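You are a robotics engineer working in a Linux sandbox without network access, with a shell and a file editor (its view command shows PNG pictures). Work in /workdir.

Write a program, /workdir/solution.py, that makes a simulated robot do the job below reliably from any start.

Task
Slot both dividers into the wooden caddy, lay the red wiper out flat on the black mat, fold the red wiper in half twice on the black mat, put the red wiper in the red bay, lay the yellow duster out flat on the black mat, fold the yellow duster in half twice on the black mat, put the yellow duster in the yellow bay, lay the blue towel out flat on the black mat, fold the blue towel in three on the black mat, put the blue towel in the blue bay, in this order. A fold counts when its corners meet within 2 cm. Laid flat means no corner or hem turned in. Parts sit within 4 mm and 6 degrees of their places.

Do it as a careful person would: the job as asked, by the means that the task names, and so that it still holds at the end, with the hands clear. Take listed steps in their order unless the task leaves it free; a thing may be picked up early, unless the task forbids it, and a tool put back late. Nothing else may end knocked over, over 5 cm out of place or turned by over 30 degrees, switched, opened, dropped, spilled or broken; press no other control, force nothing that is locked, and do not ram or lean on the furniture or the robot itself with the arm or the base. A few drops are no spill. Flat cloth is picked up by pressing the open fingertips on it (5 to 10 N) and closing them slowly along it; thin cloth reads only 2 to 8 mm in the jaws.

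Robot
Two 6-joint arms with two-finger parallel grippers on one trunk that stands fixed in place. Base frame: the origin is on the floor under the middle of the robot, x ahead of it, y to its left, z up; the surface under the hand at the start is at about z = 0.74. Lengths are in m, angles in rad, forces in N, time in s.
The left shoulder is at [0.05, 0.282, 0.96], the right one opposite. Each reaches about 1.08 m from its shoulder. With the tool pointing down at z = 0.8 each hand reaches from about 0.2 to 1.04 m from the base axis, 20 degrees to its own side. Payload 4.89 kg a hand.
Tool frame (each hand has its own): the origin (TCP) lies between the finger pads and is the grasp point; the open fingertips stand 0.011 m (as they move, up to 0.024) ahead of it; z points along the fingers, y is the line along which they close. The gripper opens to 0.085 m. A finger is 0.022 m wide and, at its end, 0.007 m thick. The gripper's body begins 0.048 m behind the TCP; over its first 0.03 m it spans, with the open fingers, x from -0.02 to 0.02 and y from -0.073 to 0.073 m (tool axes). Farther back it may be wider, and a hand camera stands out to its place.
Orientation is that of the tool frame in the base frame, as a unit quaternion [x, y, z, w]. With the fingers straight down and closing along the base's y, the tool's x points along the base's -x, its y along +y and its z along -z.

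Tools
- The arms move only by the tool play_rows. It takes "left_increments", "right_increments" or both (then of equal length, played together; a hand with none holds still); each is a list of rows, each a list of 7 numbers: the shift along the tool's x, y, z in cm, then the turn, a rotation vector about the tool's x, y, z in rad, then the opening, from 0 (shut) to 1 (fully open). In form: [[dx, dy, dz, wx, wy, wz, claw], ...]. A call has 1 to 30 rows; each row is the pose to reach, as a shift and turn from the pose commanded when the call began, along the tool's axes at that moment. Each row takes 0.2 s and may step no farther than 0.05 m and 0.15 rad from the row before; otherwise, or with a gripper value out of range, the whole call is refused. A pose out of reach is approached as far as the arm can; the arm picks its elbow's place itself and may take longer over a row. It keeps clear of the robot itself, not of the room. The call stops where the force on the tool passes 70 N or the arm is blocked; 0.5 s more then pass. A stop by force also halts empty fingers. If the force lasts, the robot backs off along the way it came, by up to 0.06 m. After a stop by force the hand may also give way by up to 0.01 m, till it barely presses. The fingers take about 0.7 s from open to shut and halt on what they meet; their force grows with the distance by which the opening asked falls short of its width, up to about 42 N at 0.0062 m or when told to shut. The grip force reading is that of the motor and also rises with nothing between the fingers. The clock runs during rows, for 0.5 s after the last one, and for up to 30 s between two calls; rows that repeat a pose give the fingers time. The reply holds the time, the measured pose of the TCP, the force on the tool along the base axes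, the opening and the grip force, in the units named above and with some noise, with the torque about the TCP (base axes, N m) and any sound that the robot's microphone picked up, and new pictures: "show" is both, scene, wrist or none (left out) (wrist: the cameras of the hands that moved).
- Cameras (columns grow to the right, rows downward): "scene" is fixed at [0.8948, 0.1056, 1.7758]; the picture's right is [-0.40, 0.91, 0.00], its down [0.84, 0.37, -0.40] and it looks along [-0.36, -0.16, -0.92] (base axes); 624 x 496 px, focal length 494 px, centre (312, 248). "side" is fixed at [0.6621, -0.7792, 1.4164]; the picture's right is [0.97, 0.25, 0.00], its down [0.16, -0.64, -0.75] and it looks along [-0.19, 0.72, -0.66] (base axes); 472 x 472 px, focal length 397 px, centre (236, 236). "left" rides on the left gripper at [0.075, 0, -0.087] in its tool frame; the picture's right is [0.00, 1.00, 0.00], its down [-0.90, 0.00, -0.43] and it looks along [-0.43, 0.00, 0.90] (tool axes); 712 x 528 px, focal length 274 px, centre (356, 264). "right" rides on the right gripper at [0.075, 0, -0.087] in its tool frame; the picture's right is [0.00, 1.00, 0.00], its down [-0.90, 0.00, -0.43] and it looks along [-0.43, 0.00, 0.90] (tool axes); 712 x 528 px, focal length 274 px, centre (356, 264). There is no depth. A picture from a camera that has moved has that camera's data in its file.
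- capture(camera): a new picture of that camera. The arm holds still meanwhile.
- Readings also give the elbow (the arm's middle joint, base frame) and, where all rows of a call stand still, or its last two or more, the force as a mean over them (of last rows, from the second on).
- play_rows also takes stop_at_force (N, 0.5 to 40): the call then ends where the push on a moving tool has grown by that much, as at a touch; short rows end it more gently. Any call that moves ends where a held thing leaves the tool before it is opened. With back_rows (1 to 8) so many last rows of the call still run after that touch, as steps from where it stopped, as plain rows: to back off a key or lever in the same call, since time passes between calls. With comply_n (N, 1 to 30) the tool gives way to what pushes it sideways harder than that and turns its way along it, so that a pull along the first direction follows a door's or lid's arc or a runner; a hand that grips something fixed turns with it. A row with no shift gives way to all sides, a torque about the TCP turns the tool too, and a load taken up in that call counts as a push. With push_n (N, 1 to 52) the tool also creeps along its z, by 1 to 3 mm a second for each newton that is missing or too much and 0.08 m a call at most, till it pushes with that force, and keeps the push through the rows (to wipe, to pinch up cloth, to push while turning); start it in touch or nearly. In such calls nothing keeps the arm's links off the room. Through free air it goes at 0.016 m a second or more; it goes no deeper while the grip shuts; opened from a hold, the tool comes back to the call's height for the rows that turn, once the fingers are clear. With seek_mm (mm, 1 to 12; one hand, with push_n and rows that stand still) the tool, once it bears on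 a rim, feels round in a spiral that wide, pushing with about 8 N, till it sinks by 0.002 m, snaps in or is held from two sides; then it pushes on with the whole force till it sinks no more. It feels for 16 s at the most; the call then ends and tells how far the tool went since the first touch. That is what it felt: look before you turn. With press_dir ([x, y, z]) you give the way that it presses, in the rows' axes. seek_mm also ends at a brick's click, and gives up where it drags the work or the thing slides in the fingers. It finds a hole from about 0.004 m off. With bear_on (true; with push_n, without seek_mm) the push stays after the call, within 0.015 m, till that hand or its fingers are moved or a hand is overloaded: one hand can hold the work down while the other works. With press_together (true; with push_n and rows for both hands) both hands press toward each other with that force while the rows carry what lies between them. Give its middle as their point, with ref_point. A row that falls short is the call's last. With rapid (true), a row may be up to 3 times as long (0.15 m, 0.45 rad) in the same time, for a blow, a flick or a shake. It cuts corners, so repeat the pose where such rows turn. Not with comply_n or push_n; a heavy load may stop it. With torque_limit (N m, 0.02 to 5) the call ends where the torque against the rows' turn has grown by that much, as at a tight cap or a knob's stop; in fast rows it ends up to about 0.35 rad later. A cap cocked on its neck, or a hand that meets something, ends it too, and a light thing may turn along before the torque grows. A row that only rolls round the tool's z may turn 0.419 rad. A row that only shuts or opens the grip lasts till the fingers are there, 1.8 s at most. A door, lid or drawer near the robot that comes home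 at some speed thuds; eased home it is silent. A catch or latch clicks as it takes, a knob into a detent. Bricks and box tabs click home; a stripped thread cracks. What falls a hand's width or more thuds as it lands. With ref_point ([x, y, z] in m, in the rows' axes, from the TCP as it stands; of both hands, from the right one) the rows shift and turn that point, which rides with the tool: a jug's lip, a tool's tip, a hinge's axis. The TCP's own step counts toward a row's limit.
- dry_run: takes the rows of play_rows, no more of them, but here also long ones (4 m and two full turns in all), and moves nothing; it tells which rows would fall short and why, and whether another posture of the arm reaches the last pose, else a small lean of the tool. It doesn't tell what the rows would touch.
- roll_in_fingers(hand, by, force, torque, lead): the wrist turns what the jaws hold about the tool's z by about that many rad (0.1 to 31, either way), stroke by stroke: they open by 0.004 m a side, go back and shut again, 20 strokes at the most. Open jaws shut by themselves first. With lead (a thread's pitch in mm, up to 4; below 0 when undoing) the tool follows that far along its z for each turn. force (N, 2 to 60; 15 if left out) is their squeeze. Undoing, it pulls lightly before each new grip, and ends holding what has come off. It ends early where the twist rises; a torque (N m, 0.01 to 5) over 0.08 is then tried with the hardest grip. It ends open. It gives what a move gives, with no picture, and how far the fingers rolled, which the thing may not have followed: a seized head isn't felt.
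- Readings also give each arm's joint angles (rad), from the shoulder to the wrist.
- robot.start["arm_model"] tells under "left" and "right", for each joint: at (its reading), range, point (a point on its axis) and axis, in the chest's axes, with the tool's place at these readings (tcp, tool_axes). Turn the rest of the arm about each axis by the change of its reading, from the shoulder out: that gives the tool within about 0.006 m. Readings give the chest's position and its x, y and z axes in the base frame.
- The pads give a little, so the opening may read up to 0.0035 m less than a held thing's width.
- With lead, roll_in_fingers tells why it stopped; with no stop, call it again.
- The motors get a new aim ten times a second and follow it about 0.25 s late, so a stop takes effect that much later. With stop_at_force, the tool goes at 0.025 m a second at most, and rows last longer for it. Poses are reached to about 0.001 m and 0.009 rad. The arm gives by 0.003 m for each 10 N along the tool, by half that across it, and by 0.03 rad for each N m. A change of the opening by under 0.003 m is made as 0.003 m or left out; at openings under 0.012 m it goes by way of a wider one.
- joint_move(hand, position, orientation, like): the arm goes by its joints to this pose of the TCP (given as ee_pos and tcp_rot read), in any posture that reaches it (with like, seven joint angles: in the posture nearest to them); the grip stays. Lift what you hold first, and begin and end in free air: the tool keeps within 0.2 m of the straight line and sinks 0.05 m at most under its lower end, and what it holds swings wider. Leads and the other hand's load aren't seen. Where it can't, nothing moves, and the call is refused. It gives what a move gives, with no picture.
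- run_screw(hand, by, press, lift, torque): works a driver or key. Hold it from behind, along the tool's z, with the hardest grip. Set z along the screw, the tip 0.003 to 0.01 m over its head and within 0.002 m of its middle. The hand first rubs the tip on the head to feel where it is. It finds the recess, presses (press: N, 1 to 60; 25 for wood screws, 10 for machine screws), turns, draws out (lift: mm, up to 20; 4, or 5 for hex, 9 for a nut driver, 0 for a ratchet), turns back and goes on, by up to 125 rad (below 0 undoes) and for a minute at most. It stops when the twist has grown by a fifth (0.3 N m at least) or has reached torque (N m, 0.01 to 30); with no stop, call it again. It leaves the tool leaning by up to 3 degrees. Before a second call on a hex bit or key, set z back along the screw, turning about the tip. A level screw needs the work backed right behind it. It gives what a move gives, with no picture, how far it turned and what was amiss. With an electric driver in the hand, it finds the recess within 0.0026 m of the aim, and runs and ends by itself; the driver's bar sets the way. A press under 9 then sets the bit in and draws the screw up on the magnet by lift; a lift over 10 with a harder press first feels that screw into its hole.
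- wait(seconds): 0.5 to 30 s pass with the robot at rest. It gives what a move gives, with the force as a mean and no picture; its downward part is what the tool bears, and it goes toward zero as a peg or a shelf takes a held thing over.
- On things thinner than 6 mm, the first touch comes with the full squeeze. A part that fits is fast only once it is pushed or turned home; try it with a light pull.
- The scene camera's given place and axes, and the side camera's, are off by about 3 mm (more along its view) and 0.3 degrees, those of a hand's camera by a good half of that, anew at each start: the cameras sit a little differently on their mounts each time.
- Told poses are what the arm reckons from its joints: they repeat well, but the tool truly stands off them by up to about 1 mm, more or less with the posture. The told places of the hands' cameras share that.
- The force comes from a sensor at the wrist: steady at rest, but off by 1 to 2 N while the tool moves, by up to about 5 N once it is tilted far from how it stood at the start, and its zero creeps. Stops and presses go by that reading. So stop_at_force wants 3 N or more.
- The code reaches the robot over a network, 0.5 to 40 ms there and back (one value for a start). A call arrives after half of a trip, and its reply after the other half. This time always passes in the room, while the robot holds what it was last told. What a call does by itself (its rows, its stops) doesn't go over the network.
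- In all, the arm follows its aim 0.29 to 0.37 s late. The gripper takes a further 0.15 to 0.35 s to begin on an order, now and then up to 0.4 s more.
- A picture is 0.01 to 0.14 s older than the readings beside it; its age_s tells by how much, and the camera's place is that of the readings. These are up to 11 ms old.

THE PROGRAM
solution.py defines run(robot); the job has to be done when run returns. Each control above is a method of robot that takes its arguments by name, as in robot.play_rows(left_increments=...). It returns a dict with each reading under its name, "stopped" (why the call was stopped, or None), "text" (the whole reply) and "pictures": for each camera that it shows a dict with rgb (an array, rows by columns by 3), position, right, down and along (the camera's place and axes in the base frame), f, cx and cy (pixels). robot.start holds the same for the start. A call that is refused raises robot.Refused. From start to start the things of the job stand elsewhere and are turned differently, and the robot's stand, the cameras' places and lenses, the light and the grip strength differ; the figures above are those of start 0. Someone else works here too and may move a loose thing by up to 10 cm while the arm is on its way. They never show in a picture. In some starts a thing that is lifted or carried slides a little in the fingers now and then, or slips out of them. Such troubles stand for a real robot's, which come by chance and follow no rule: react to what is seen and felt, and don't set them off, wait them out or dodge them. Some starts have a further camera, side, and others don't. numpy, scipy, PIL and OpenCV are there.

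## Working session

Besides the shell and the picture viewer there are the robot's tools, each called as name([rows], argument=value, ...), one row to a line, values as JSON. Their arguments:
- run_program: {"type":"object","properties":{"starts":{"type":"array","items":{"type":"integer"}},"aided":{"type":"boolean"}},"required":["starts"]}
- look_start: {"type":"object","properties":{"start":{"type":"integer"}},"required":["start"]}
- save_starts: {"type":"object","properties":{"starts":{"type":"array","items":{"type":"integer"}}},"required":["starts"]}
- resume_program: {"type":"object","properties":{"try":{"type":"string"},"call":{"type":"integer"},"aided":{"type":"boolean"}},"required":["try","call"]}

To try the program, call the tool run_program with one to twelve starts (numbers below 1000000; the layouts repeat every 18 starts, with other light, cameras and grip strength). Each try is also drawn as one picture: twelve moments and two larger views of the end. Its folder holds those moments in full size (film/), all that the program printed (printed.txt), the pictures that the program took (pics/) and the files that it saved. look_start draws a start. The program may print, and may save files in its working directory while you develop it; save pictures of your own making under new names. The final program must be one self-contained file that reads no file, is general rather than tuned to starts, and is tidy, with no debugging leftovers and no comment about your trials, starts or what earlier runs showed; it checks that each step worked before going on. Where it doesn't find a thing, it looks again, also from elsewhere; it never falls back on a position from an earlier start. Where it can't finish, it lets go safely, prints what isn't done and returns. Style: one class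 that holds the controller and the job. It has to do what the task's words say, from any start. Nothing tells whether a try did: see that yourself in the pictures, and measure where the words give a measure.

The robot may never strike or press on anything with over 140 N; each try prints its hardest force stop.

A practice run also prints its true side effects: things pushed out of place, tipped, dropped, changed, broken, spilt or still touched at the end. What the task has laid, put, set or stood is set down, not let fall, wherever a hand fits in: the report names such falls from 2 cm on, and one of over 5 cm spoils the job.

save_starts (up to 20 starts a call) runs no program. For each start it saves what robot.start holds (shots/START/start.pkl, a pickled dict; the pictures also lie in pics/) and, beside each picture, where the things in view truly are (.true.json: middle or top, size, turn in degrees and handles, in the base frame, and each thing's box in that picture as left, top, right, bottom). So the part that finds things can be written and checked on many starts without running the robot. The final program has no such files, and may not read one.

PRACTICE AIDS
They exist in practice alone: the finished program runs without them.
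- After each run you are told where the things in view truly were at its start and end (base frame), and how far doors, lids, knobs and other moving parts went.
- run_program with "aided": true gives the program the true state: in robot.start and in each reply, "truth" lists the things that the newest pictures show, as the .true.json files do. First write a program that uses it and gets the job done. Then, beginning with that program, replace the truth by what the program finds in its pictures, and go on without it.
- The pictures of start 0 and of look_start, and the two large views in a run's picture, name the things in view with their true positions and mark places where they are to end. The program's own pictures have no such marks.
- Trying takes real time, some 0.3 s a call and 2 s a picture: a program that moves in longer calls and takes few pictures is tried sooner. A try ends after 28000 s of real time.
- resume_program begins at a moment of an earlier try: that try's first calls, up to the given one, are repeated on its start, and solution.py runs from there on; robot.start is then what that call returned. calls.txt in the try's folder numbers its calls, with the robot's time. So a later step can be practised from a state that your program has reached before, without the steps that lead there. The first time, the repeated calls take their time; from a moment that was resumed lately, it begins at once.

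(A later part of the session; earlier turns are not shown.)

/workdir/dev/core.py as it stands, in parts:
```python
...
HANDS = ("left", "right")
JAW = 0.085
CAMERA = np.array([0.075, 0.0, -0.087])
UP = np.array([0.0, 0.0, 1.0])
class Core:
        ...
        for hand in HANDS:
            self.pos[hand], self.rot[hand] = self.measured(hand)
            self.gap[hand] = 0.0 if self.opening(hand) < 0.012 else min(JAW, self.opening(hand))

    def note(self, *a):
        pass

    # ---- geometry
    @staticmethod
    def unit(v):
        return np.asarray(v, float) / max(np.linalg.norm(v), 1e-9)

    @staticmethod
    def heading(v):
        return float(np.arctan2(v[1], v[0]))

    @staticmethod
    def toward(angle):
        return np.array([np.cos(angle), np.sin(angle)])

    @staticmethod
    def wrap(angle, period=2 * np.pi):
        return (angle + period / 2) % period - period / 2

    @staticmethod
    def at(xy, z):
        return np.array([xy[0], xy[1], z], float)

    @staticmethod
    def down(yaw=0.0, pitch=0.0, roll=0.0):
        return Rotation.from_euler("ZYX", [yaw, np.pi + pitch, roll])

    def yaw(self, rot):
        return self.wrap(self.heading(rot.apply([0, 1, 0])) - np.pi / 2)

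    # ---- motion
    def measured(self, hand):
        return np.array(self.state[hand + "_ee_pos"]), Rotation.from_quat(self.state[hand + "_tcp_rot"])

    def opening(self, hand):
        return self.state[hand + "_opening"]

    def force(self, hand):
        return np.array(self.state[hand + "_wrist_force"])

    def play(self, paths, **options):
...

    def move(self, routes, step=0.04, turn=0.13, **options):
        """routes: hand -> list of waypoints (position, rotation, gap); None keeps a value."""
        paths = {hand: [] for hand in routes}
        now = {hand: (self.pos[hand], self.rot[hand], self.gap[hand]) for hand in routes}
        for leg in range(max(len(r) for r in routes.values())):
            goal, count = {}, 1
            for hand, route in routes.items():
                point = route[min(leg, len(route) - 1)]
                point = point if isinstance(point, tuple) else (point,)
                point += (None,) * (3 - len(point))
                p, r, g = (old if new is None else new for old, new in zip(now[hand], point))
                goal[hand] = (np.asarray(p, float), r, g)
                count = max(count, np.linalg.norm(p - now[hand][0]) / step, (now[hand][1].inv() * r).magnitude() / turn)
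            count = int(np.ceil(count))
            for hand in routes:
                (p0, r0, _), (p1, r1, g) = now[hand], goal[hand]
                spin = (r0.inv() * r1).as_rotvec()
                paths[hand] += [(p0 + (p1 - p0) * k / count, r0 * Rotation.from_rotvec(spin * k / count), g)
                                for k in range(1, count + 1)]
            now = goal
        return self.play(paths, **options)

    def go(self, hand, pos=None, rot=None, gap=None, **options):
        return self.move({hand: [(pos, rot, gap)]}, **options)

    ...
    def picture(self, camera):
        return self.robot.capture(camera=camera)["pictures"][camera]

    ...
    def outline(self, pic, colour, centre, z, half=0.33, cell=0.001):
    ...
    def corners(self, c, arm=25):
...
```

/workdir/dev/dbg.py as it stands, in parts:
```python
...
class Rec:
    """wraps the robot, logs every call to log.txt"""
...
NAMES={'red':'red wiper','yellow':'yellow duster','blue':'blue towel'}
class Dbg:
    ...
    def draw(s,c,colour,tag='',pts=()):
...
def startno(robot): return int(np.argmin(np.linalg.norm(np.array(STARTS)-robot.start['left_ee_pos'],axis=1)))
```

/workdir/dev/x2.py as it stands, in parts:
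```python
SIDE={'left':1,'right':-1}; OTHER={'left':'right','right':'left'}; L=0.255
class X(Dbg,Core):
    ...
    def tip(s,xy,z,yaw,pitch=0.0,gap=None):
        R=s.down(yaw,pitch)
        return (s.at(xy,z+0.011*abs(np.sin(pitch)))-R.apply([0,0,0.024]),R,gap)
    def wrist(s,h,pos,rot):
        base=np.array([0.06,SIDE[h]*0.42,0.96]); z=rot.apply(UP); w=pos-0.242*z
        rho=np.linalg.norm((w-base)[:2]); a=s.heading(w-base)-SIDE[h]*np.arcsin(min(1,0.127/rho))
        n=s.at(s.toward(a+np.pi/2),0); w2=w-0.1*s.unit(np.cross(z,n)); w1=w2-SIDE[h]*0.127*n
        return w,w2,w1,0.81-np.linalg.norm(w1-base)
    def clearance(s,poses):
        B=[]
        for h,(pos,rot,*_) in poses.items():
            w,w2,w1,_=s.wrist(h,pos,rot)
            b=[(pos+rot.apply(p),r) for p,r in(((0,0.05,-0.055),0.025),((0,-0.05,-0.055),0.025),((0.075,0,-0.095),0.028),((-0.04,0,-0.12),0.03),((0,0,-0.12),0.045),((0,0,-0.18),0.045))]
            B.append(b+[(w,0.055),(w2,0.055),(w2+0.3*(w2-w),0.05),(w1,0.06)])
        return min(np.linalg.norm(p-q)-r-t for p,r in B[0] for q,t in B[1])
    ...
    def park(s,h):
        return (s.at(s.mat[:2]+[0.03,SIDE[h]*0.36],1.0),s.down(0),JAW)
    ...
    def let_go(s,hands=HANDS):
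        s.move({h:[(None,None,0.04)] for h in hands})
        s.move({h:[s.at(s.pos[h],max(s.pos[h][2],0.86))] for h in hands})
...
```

View /workdir/dev/m.png

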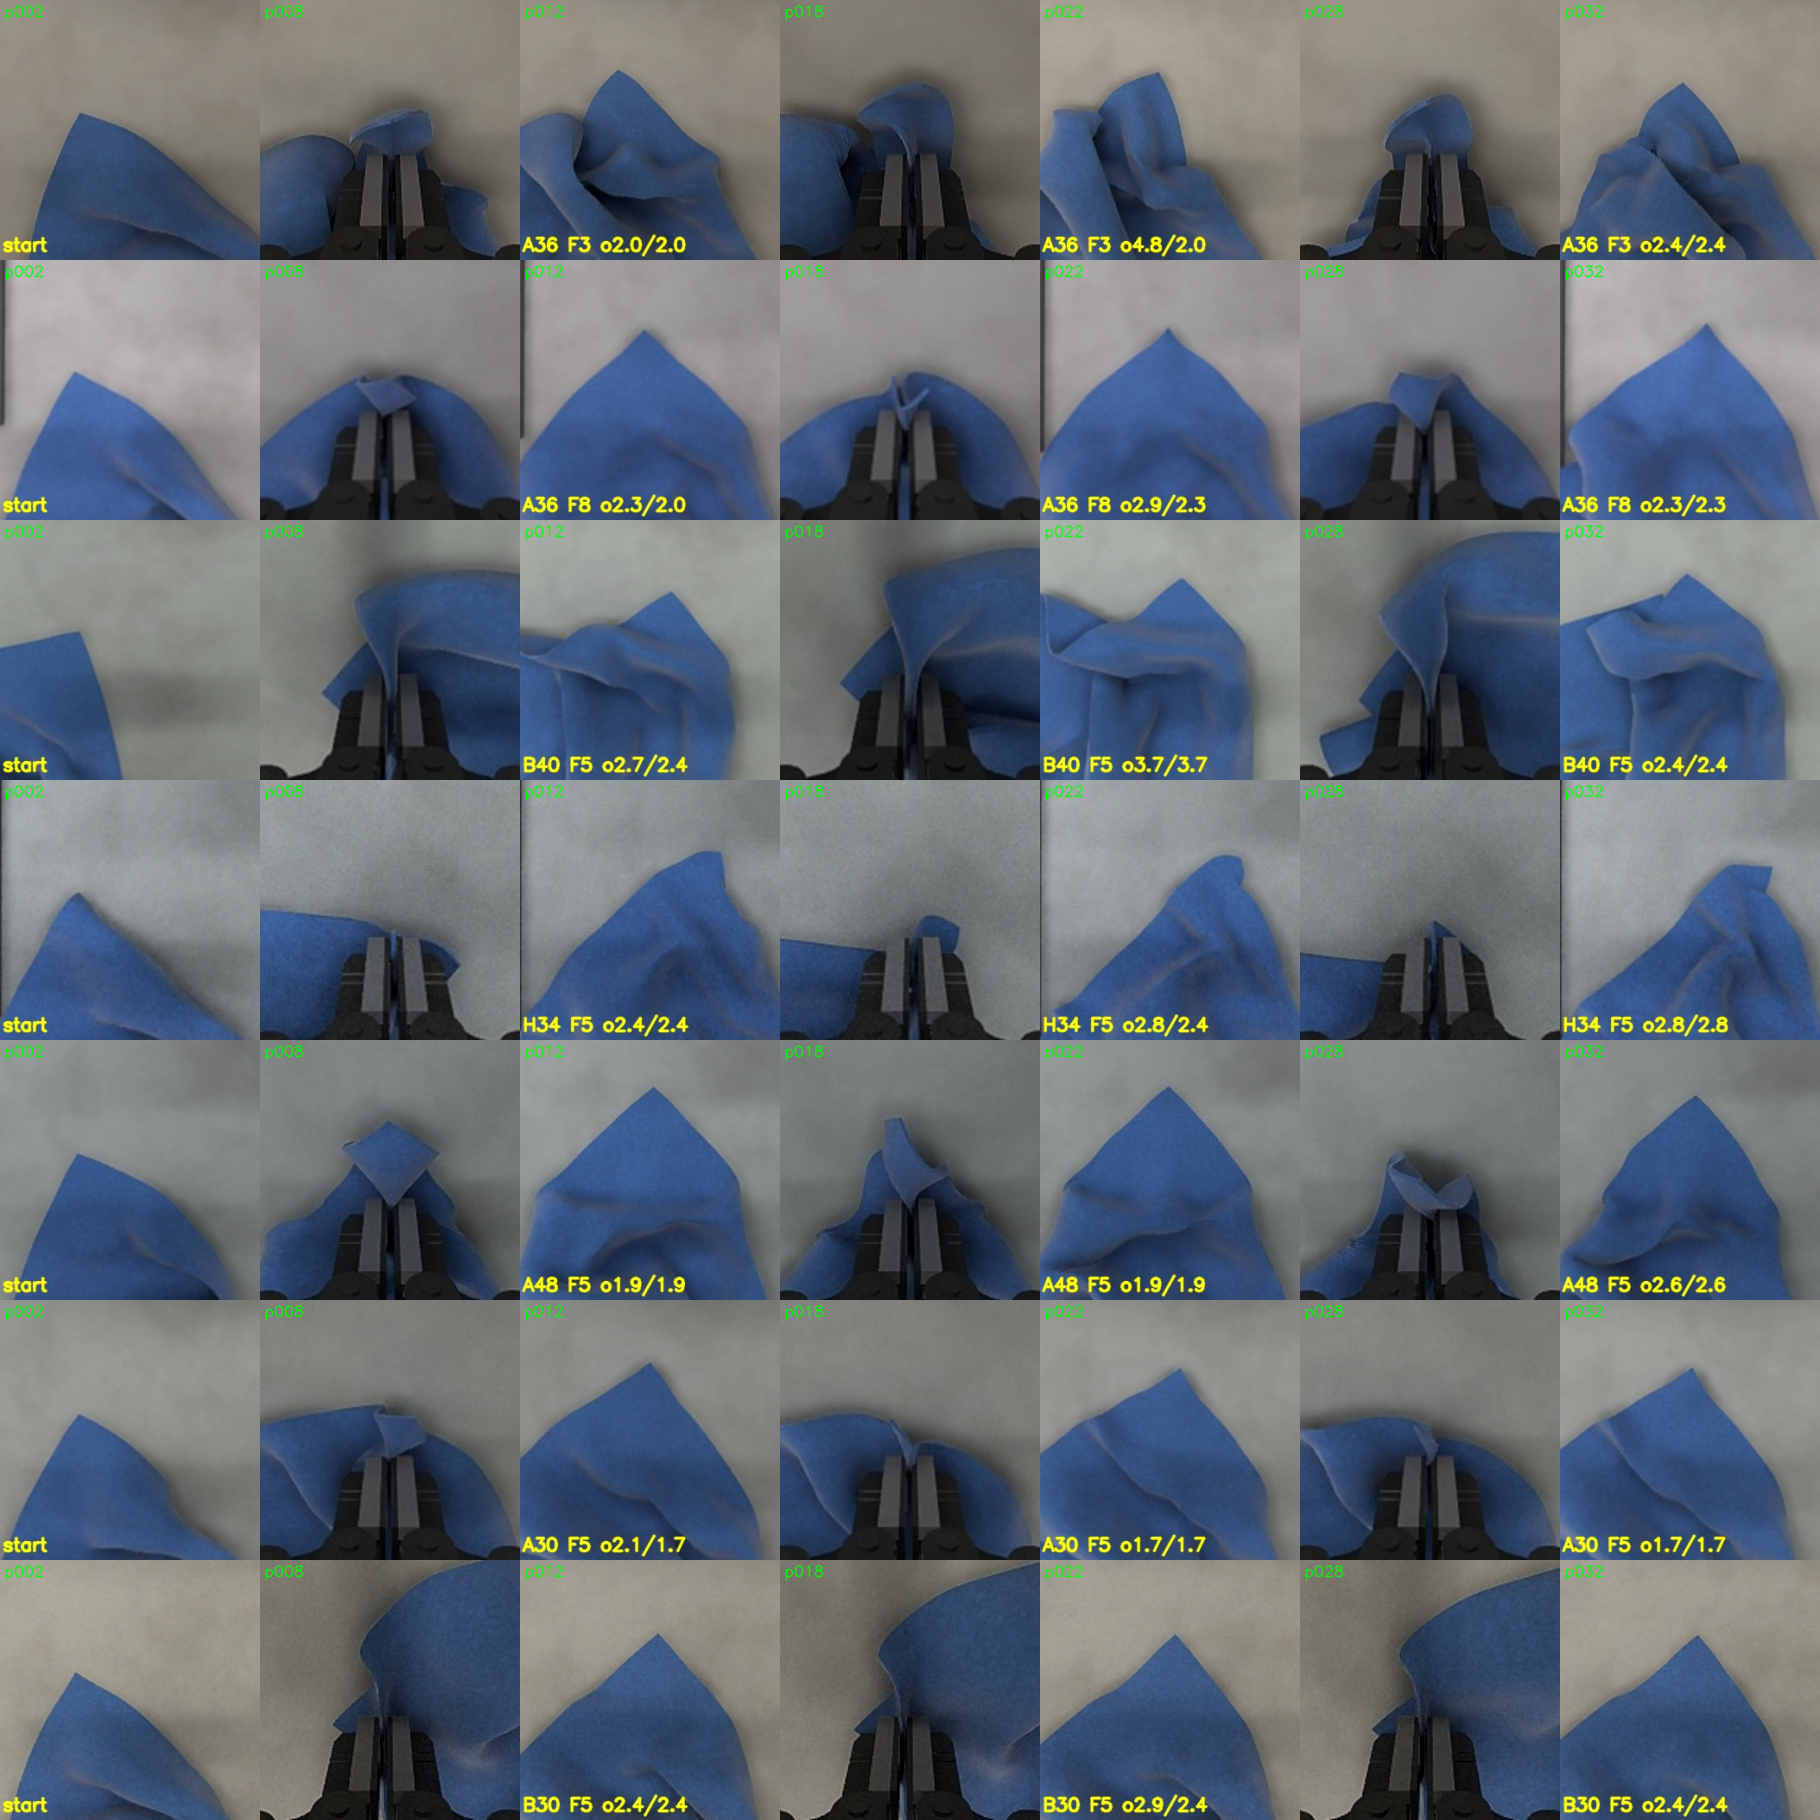

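```bash
cd /workdir
python - <<'E'
import re
s=open('dev/core.py').read()
old=s[s.index('                goal[hand] = (np.asarray'):s.index('            now = goal')]
new='''                goal[hand] = (np.asarray(p, float), r, g)
                p0, r0, _ = now[hand]
                y0, y1 = self.unwound(hand, p0, self.yaw(r0)), self.unwound(hand, p, self.yaw(r))
                lean = ((self.spin(y1 - y0) * r0).inv() * r).as_rotvec()
                turns[hand] = (y1 - y0, lean)
                count = max(count, np.linalg.norm(p - p0) / step, (abs(y1 - y0) + np.linalg.norm(lean)) / turn)
            count = int(np.ceil(count))
            for hand in routes:
                (p0, r0, _), (p1, _, g), (angle, lean) = now[hand], goal[hand], turns[hand]
                paths[hand] += [(p0 + (p1 - p0) * f, self.spin(angle * f) * r0 * Rotation.from_rotvec(lean * f), g)
                                for f in np.arange(1, count + 1) / count]
'''
s=s.replace(old,new).replace('goal, count = {}, 1','goal, turns, count = {}, {}, 1').replace('turn=0.13','turn=0.145')
s=s.replace('''    # ---- motion
''','''    @staticmethod
    def spin(angle):
        return Rotation.from_rotvec(UP * angle)

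    def easy_yaw(self, hand, pos):
        reach = np.asarray(pos[:2]) - [0.06, 0.42 * SIDE[hand]]
        return self.heading(reach) + SIDE[hand] * np.arcsin(min(1.0, 0.127 / np.linalg.norm(reach)))

    def unwound(self, hand, pos, yaw):
        middle = self.easy_yaw(hand, pos)
        return middle + self.wrap(yaw - middle)

    # ---- motion
''').replace('JAW = 0.085','SIDE = {"left": 1, "right": -1}\nJAW = 0.085')
open('dev/core.py','w').write(s)
E
cat > dev/x4.py <<'E'
import itertools
class Z(X):
    var='A'; svar='A'; g0=0.035; shake=False; last=()
    def grip(s,point,u,var,final,pitch=0.0):
        return dict(p=np.array(point),u=s.heading(u),off=0 if var=='A' else np.pi/2,final=final,pitch=pitch)
    def options(s,h,g,end):
        out=[]
        for k in range(-3,4):
            y0=g['u']+g['off']+k*np.pi; t=s.wrap(g['final']-g['u'])
            for t in (t,t-np.sign(t)*2*np.pi):
                if abs(y0-s.easy_yaw(h,g['p']))<2.9 and abs(t)<4 and all(abs(y0+t-s.easy_yaw(h,e))<2.95 for e in end):
                    out.append((abs(t)+0.3*abs(y0-s.easy_yaw(h,g['p'])),y0,y0+t))
        return sorted(out)
    def plan(s,grips,d):
        m=s.mat; ends={h:[m[:2]+[x,SIDE[h]*d/2] for x in(-0.15,0.2)] for h in grips}; best=None
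        for combo in itertools.product(*[s.options(h,grips[h],ends[h]) for h in HANDS]):
            gap=min(s.clearance({h:s.tip(grips[h]['p']*(1-f)+f*(m[:2]+[0,SIDE[h]*d/2]),0.745+0.2*f,o[1]*(1-f)+f*o[2]) for h,o in zip(HANDS,combo)}) for f in np.linspace(0,1,7))
            cost=sum(o[0] for o in combo)
            if gap>0.02 and (best is None or cost<best[0]): best=(cost,combo)
        if best is None: return None
        for h,o in zip(HANDS,best[1]): grips[h]['y0'],grips[h]['y1']=o[1:]
        return best[0]
    def pinch(s,grips,z,gap=None,F=6):
        gap=gap or s.g0; s.G=grips
        s.move({h:[s.tip(g['p'],z+0.07,g['y0'],g['pitch'],gap),s.tip(g['p'],z+0.005,g['y0'],g['pitch'])] for h,g in grips.items()})
        o={}; h0=list(grips)[0]
        if grips[h0]['pitch']: o['press_dir']=s.rot[h0].inv().apply(-UP).tolist()
        sh=lambda g:s.at(s.toward(g['u'])*gap*0.45*(len(grips)>1 or g['off']>0),0)
        s.play({h:[(s.pos[h]+sh(g)*f,s.rot[h],gap*(1-f)) for f in [0,0,0,0,.25,.5,.75,1,1]] for h,g in grips.items()},push_n=F,**o)
        s.move({h:[s.pos[h]+UP*0.025] for h in grips})
        s.note('PINCH',s.colour,[s.opening(h) for h in grips]); s.ops=' '.join(f'{s.opening(h)*1000:.1f}' for h in grips)
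        return all(s.opening(h)>0.0006 for h in grips)
    def release(s,gap=None):
        gap=gap or s.g0; G=s.G
        sh=lambda g:s.at(-s.toward(g['final'])*gap*0.45*(len(G)>1 or g['off']>0),0)
        s.play({h:[(s.pos[h]+sh(g)*min(f,1),s.rot[h],gap*f) for f in [0,0,0,0,.25,.5,.75,1,1.25,1.25]] for h,g in G.items()},push_n=5)
        s.last=[s.pos[h][:2] for h in G]
        s.move({h:[s.at(s.pos[h],0.84)] for h in G})
    def jiggle(s,hands):
        if s.shake: s.play({h:[(s.pos[h]+UP*z,s.rot[h],0) for z in(0.12,0,0.12,0,0.12,0,0)] for h in hands},rapid=True)
    def single(s,k,z,gap=None):
        m=s.mat; h='left'; gap=gap or s.g0
        g=s.grip(k['point']+k['inward']*(0.013+gap/2),k['inward'],s.svar,-np.pi/2)
        ends=[m[:2]+[-0.04,y] for y in(-0.17,0.2)]
        for t in(0,0.15,0.3,0.45,0.6):
            y=s.heading(g['p']-[0.06,0.42])
            if s.wrist(h,*s.tip(g['p'],z+0.07,y,-t)[:2])[3]>0: break
        if t: g.update(pitch=-t,y0=y,y1=-np.pi/2)
        else:
            o=s.options(h,g,ends)
            if not o: g['off']=np.pi/2-g['off']; o=s.options(h,g,ends)
            g['y0'],g['y1']=o[0][1:]
        if not s.pinch({h:g},z,gap): s.let_go([h]); return
        T=lambda y,z:s.tip(m[:2]+[-0.04,y],m[2]+z,g['y1'])
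        s.move({h:[s.pos[h]+s.at(s.unit(m[:2]-g['p'])*0.08,0.17),T(-0.16,0.36)]})
        s.jiggle([h])
        s.move({h:[T(0.0,0.22),T(0.17,0.03),T(0.205,0.006)]},step=0.03)
        s.release(gap)
    def dual(s,grips,way,dmax,H,yc):
        m=s.mat
        if not s.pinch(grips,m[2]):
            for g in grips.values(): g['final']=g['u']
            s.move({h:[s.pos[h]-UP*0.017] for h in grips}); s.release(); s.last=(); return
        d=max(0.165,np.linalg.norm(s.pos['left']-s.pos['right'])-0.01)
        x0=-0.17 if way>0 else 0.22
        W=lambda d,path:{h:[s.tip(m[:2]+[x,SIDE[h]*d/2+yc],m[2]+z,grips[h]['y1']) for x,z in path] for h in HANDS}
        r=s.move(W(d,[(0,0.2),(x0,0.28),(x0,0.28),(x0,0.28)])); pull=lambda:s.force('right')[1]-s.force('left')[1]
        f0=min(pull(),0.5); fs=[round(float(pull()),1)]
        while d<dmax and pull()-f0<1.5 and not r['stopped']:
            d+=0.008; r=s.move(W(d,[(x0,0.28)]*2)); fs.append(round(float(pull()),1))
        s.note('span',d,fs); s.ops+=f' d{d*1000:.0f}'
        d-=0.008
        s.move(W(d,[(x0,0.28)])); s.jiggle(HANDS)
        s.move(W(d,[(x0+way*0.01,H+0.02),(x0+way*0.09,H-0.04),(way*0.07,0.03),(way*0.095,0.006)]),step=0.025)
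        s.release()
    def true_corners(s,c):
        T=np.array(s.robot.T[NAMES[s.colour]]['own_corners'])[:,:2]; out=[]
        for k in s.corners(c):
            d=np.sort(np.linalg.norm(T-k['point'],axis=1))
            k['true']=d[0]<0.008 and d[1]>0.04
            k['q']=(0 if k['true'] else 4)+abs(k['angle']-88)/15+20*max(0,0.06-min(k['runs']))
            out.append(k)
        return out
    def step(s,c,z):
        ks=s.true_corners(c); n=len(c); m=s.mat; acts=[]
        for a,b in itertools.permutations([k for k in ks if k['q']<2.2],2):
            run=(b['index']-a['index'])%n/1000; d=np.linalg.norm(a['point']-b['point'])
            if not 0.17<d<0.295 or run>n/2000 or z<m[2]: continue
            way=1 if b['point'][1]>a['point'][1] else -1
            grips={h:s.grip(k['point']+k['inward']*0.031,k['inward'],s.var,s.heading([-way,-SIDE[h]])) for h,k in zip(HANDS,(b,a) if way>0 else (a,b))}
            cost=s.plan(grips,0.18)
            if cost is None: continue
            held=sum(np.linalg.norm(k['point']-p)<0.05 for k in(a,b) for p in s.last)
            acts.append((a['q']+b['q']+(run-d)*20+0.1*cost+held,grips,way))
        if acts:
            _,grips,way=min(acts,key=lambda a:a[0]); s.draw(c,s.colour,s.ops+' P',[g['p'] for g in grips.values()])
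            return s.dual(grips,way,0.32,0.235,0.01)
        for a,b in itertools.permutations(ks,2):
            if np.linalg.norm(a['point']-b['point'])<0.31 or b['q']>2.2: continue
            for j in(0,1):
                if not 0.065<b['runs'][j]: continue
                pb=b['point']+b['sides'][j]*min(b['runs'][j]-0.025,0.13)+b['sides'][1-j]*0.022
                pa=a['point']+a['inward']*0.031; e=s.unit(pb-pa)
                lefty=pa[1]>pb[1]; nrm=np.array([e[1],-e[0]])*(-1 if lefty else 1)
                way=1 if (pb-b['point'])@nrm>0 else -1
                grips={h:s.grip(p,u,'B',-SIDE[h]*np.pi/2) for h,(p,u) in zip(HANDS,((pa,e),(pb,-e)) if lefty else ((pb,-e),(pa,e)))}
                if s.plan(grips,0.22) is not None: acts.append((-b['runs'][j]+0.01*a['q'],grips,way))
        if acts and s.did!='D':
            s.did='D'
            _,grips,way=min(acts,key=lambda a:a[0]); s.draw(c,s.colour,s.ops+' D',[g['p'] for g in grips.values()])
            return s.dual(grips,way,0.32,0.2,0.03)
        s.did='S'; mid=c.mean(0)
        k=min(ks,key=lambda k:k['q']-15*np.linalg.norm(k['point']-mid)+3*sum(np.linalg.norm(k['point']-p)<0.05 for p in s.last)+20*max(0,np.linalg.norm(k['point']-[0.06,0.42])-0.93))
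        s.draw(c,s.colour,s.ops+' S',[k['point']+k['inward']*0.03]); s.single(k,z)
    def unfold(s,colour,rounds):
        r=s.robot; s.colour=colour; s.ops=''; s.did=''
        s.move({h:[s.park(h)] for h in HANDS})
        for i in range(rounds):
            cen=np.array(r.T[NAMES[colour]]['centre'])[:2]; z=s.mat[2]
            if i: s.move({'left':[(s.at(s.mat[:2]+[-0.02,0.02],s.mat[2]+0.33),s.down(0),JAW)],'right':[s.park('right')]}); pic=s.picture('left'); cen=np.array(r.T[NAMES[colour]]['centre'])[:2]
            if np.abs(cen-s.mat[:2]).max()>0.18:
                s.go('left',s.at([min(cen[0]-0.02,0.76),cen[1]],1.0),s.down(0),JAW); z=0.742
                c=s.outline(s.picture('left'),colour,cen,0.743)
            else: c=s.outline(pic,colour,s.mat[:2]+[0,0.03],s.mat[2]+0.002)
            if r.T[NAMES[colour]]['lies_open']>0.97 or i==rounds-1: s.draw(c,colour,s.ops); return c
            s.step(c,z)
E
sed -i 's/im,f.{s.robot.n} {tag}.,(5,40),0,0.7/im,f"{s.robot.n} {tag}",(5,40),0,0.65/; s/ open{t/ o{t/' dev/dbg.py
cat > dev/e11.py <<'E'
def run(robot):
    k=startno(robot); r=Rec(robot); s=Z(r); s.mat=np.array(r.T['black mat']['top'])
    colour=['red','yellow','blue'][k%3]; s.svar='AB'[(k//3)%2]; s.var='AB'[k%2]; s.shake=k>=6
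    c=s.unfold(colour,9)
E
cat dev/core.py dev/dbg.py dev/x2.py dev/x4.py dev/e11.py > solution.py; python -c "import solution"
```

```text
(no output)
```

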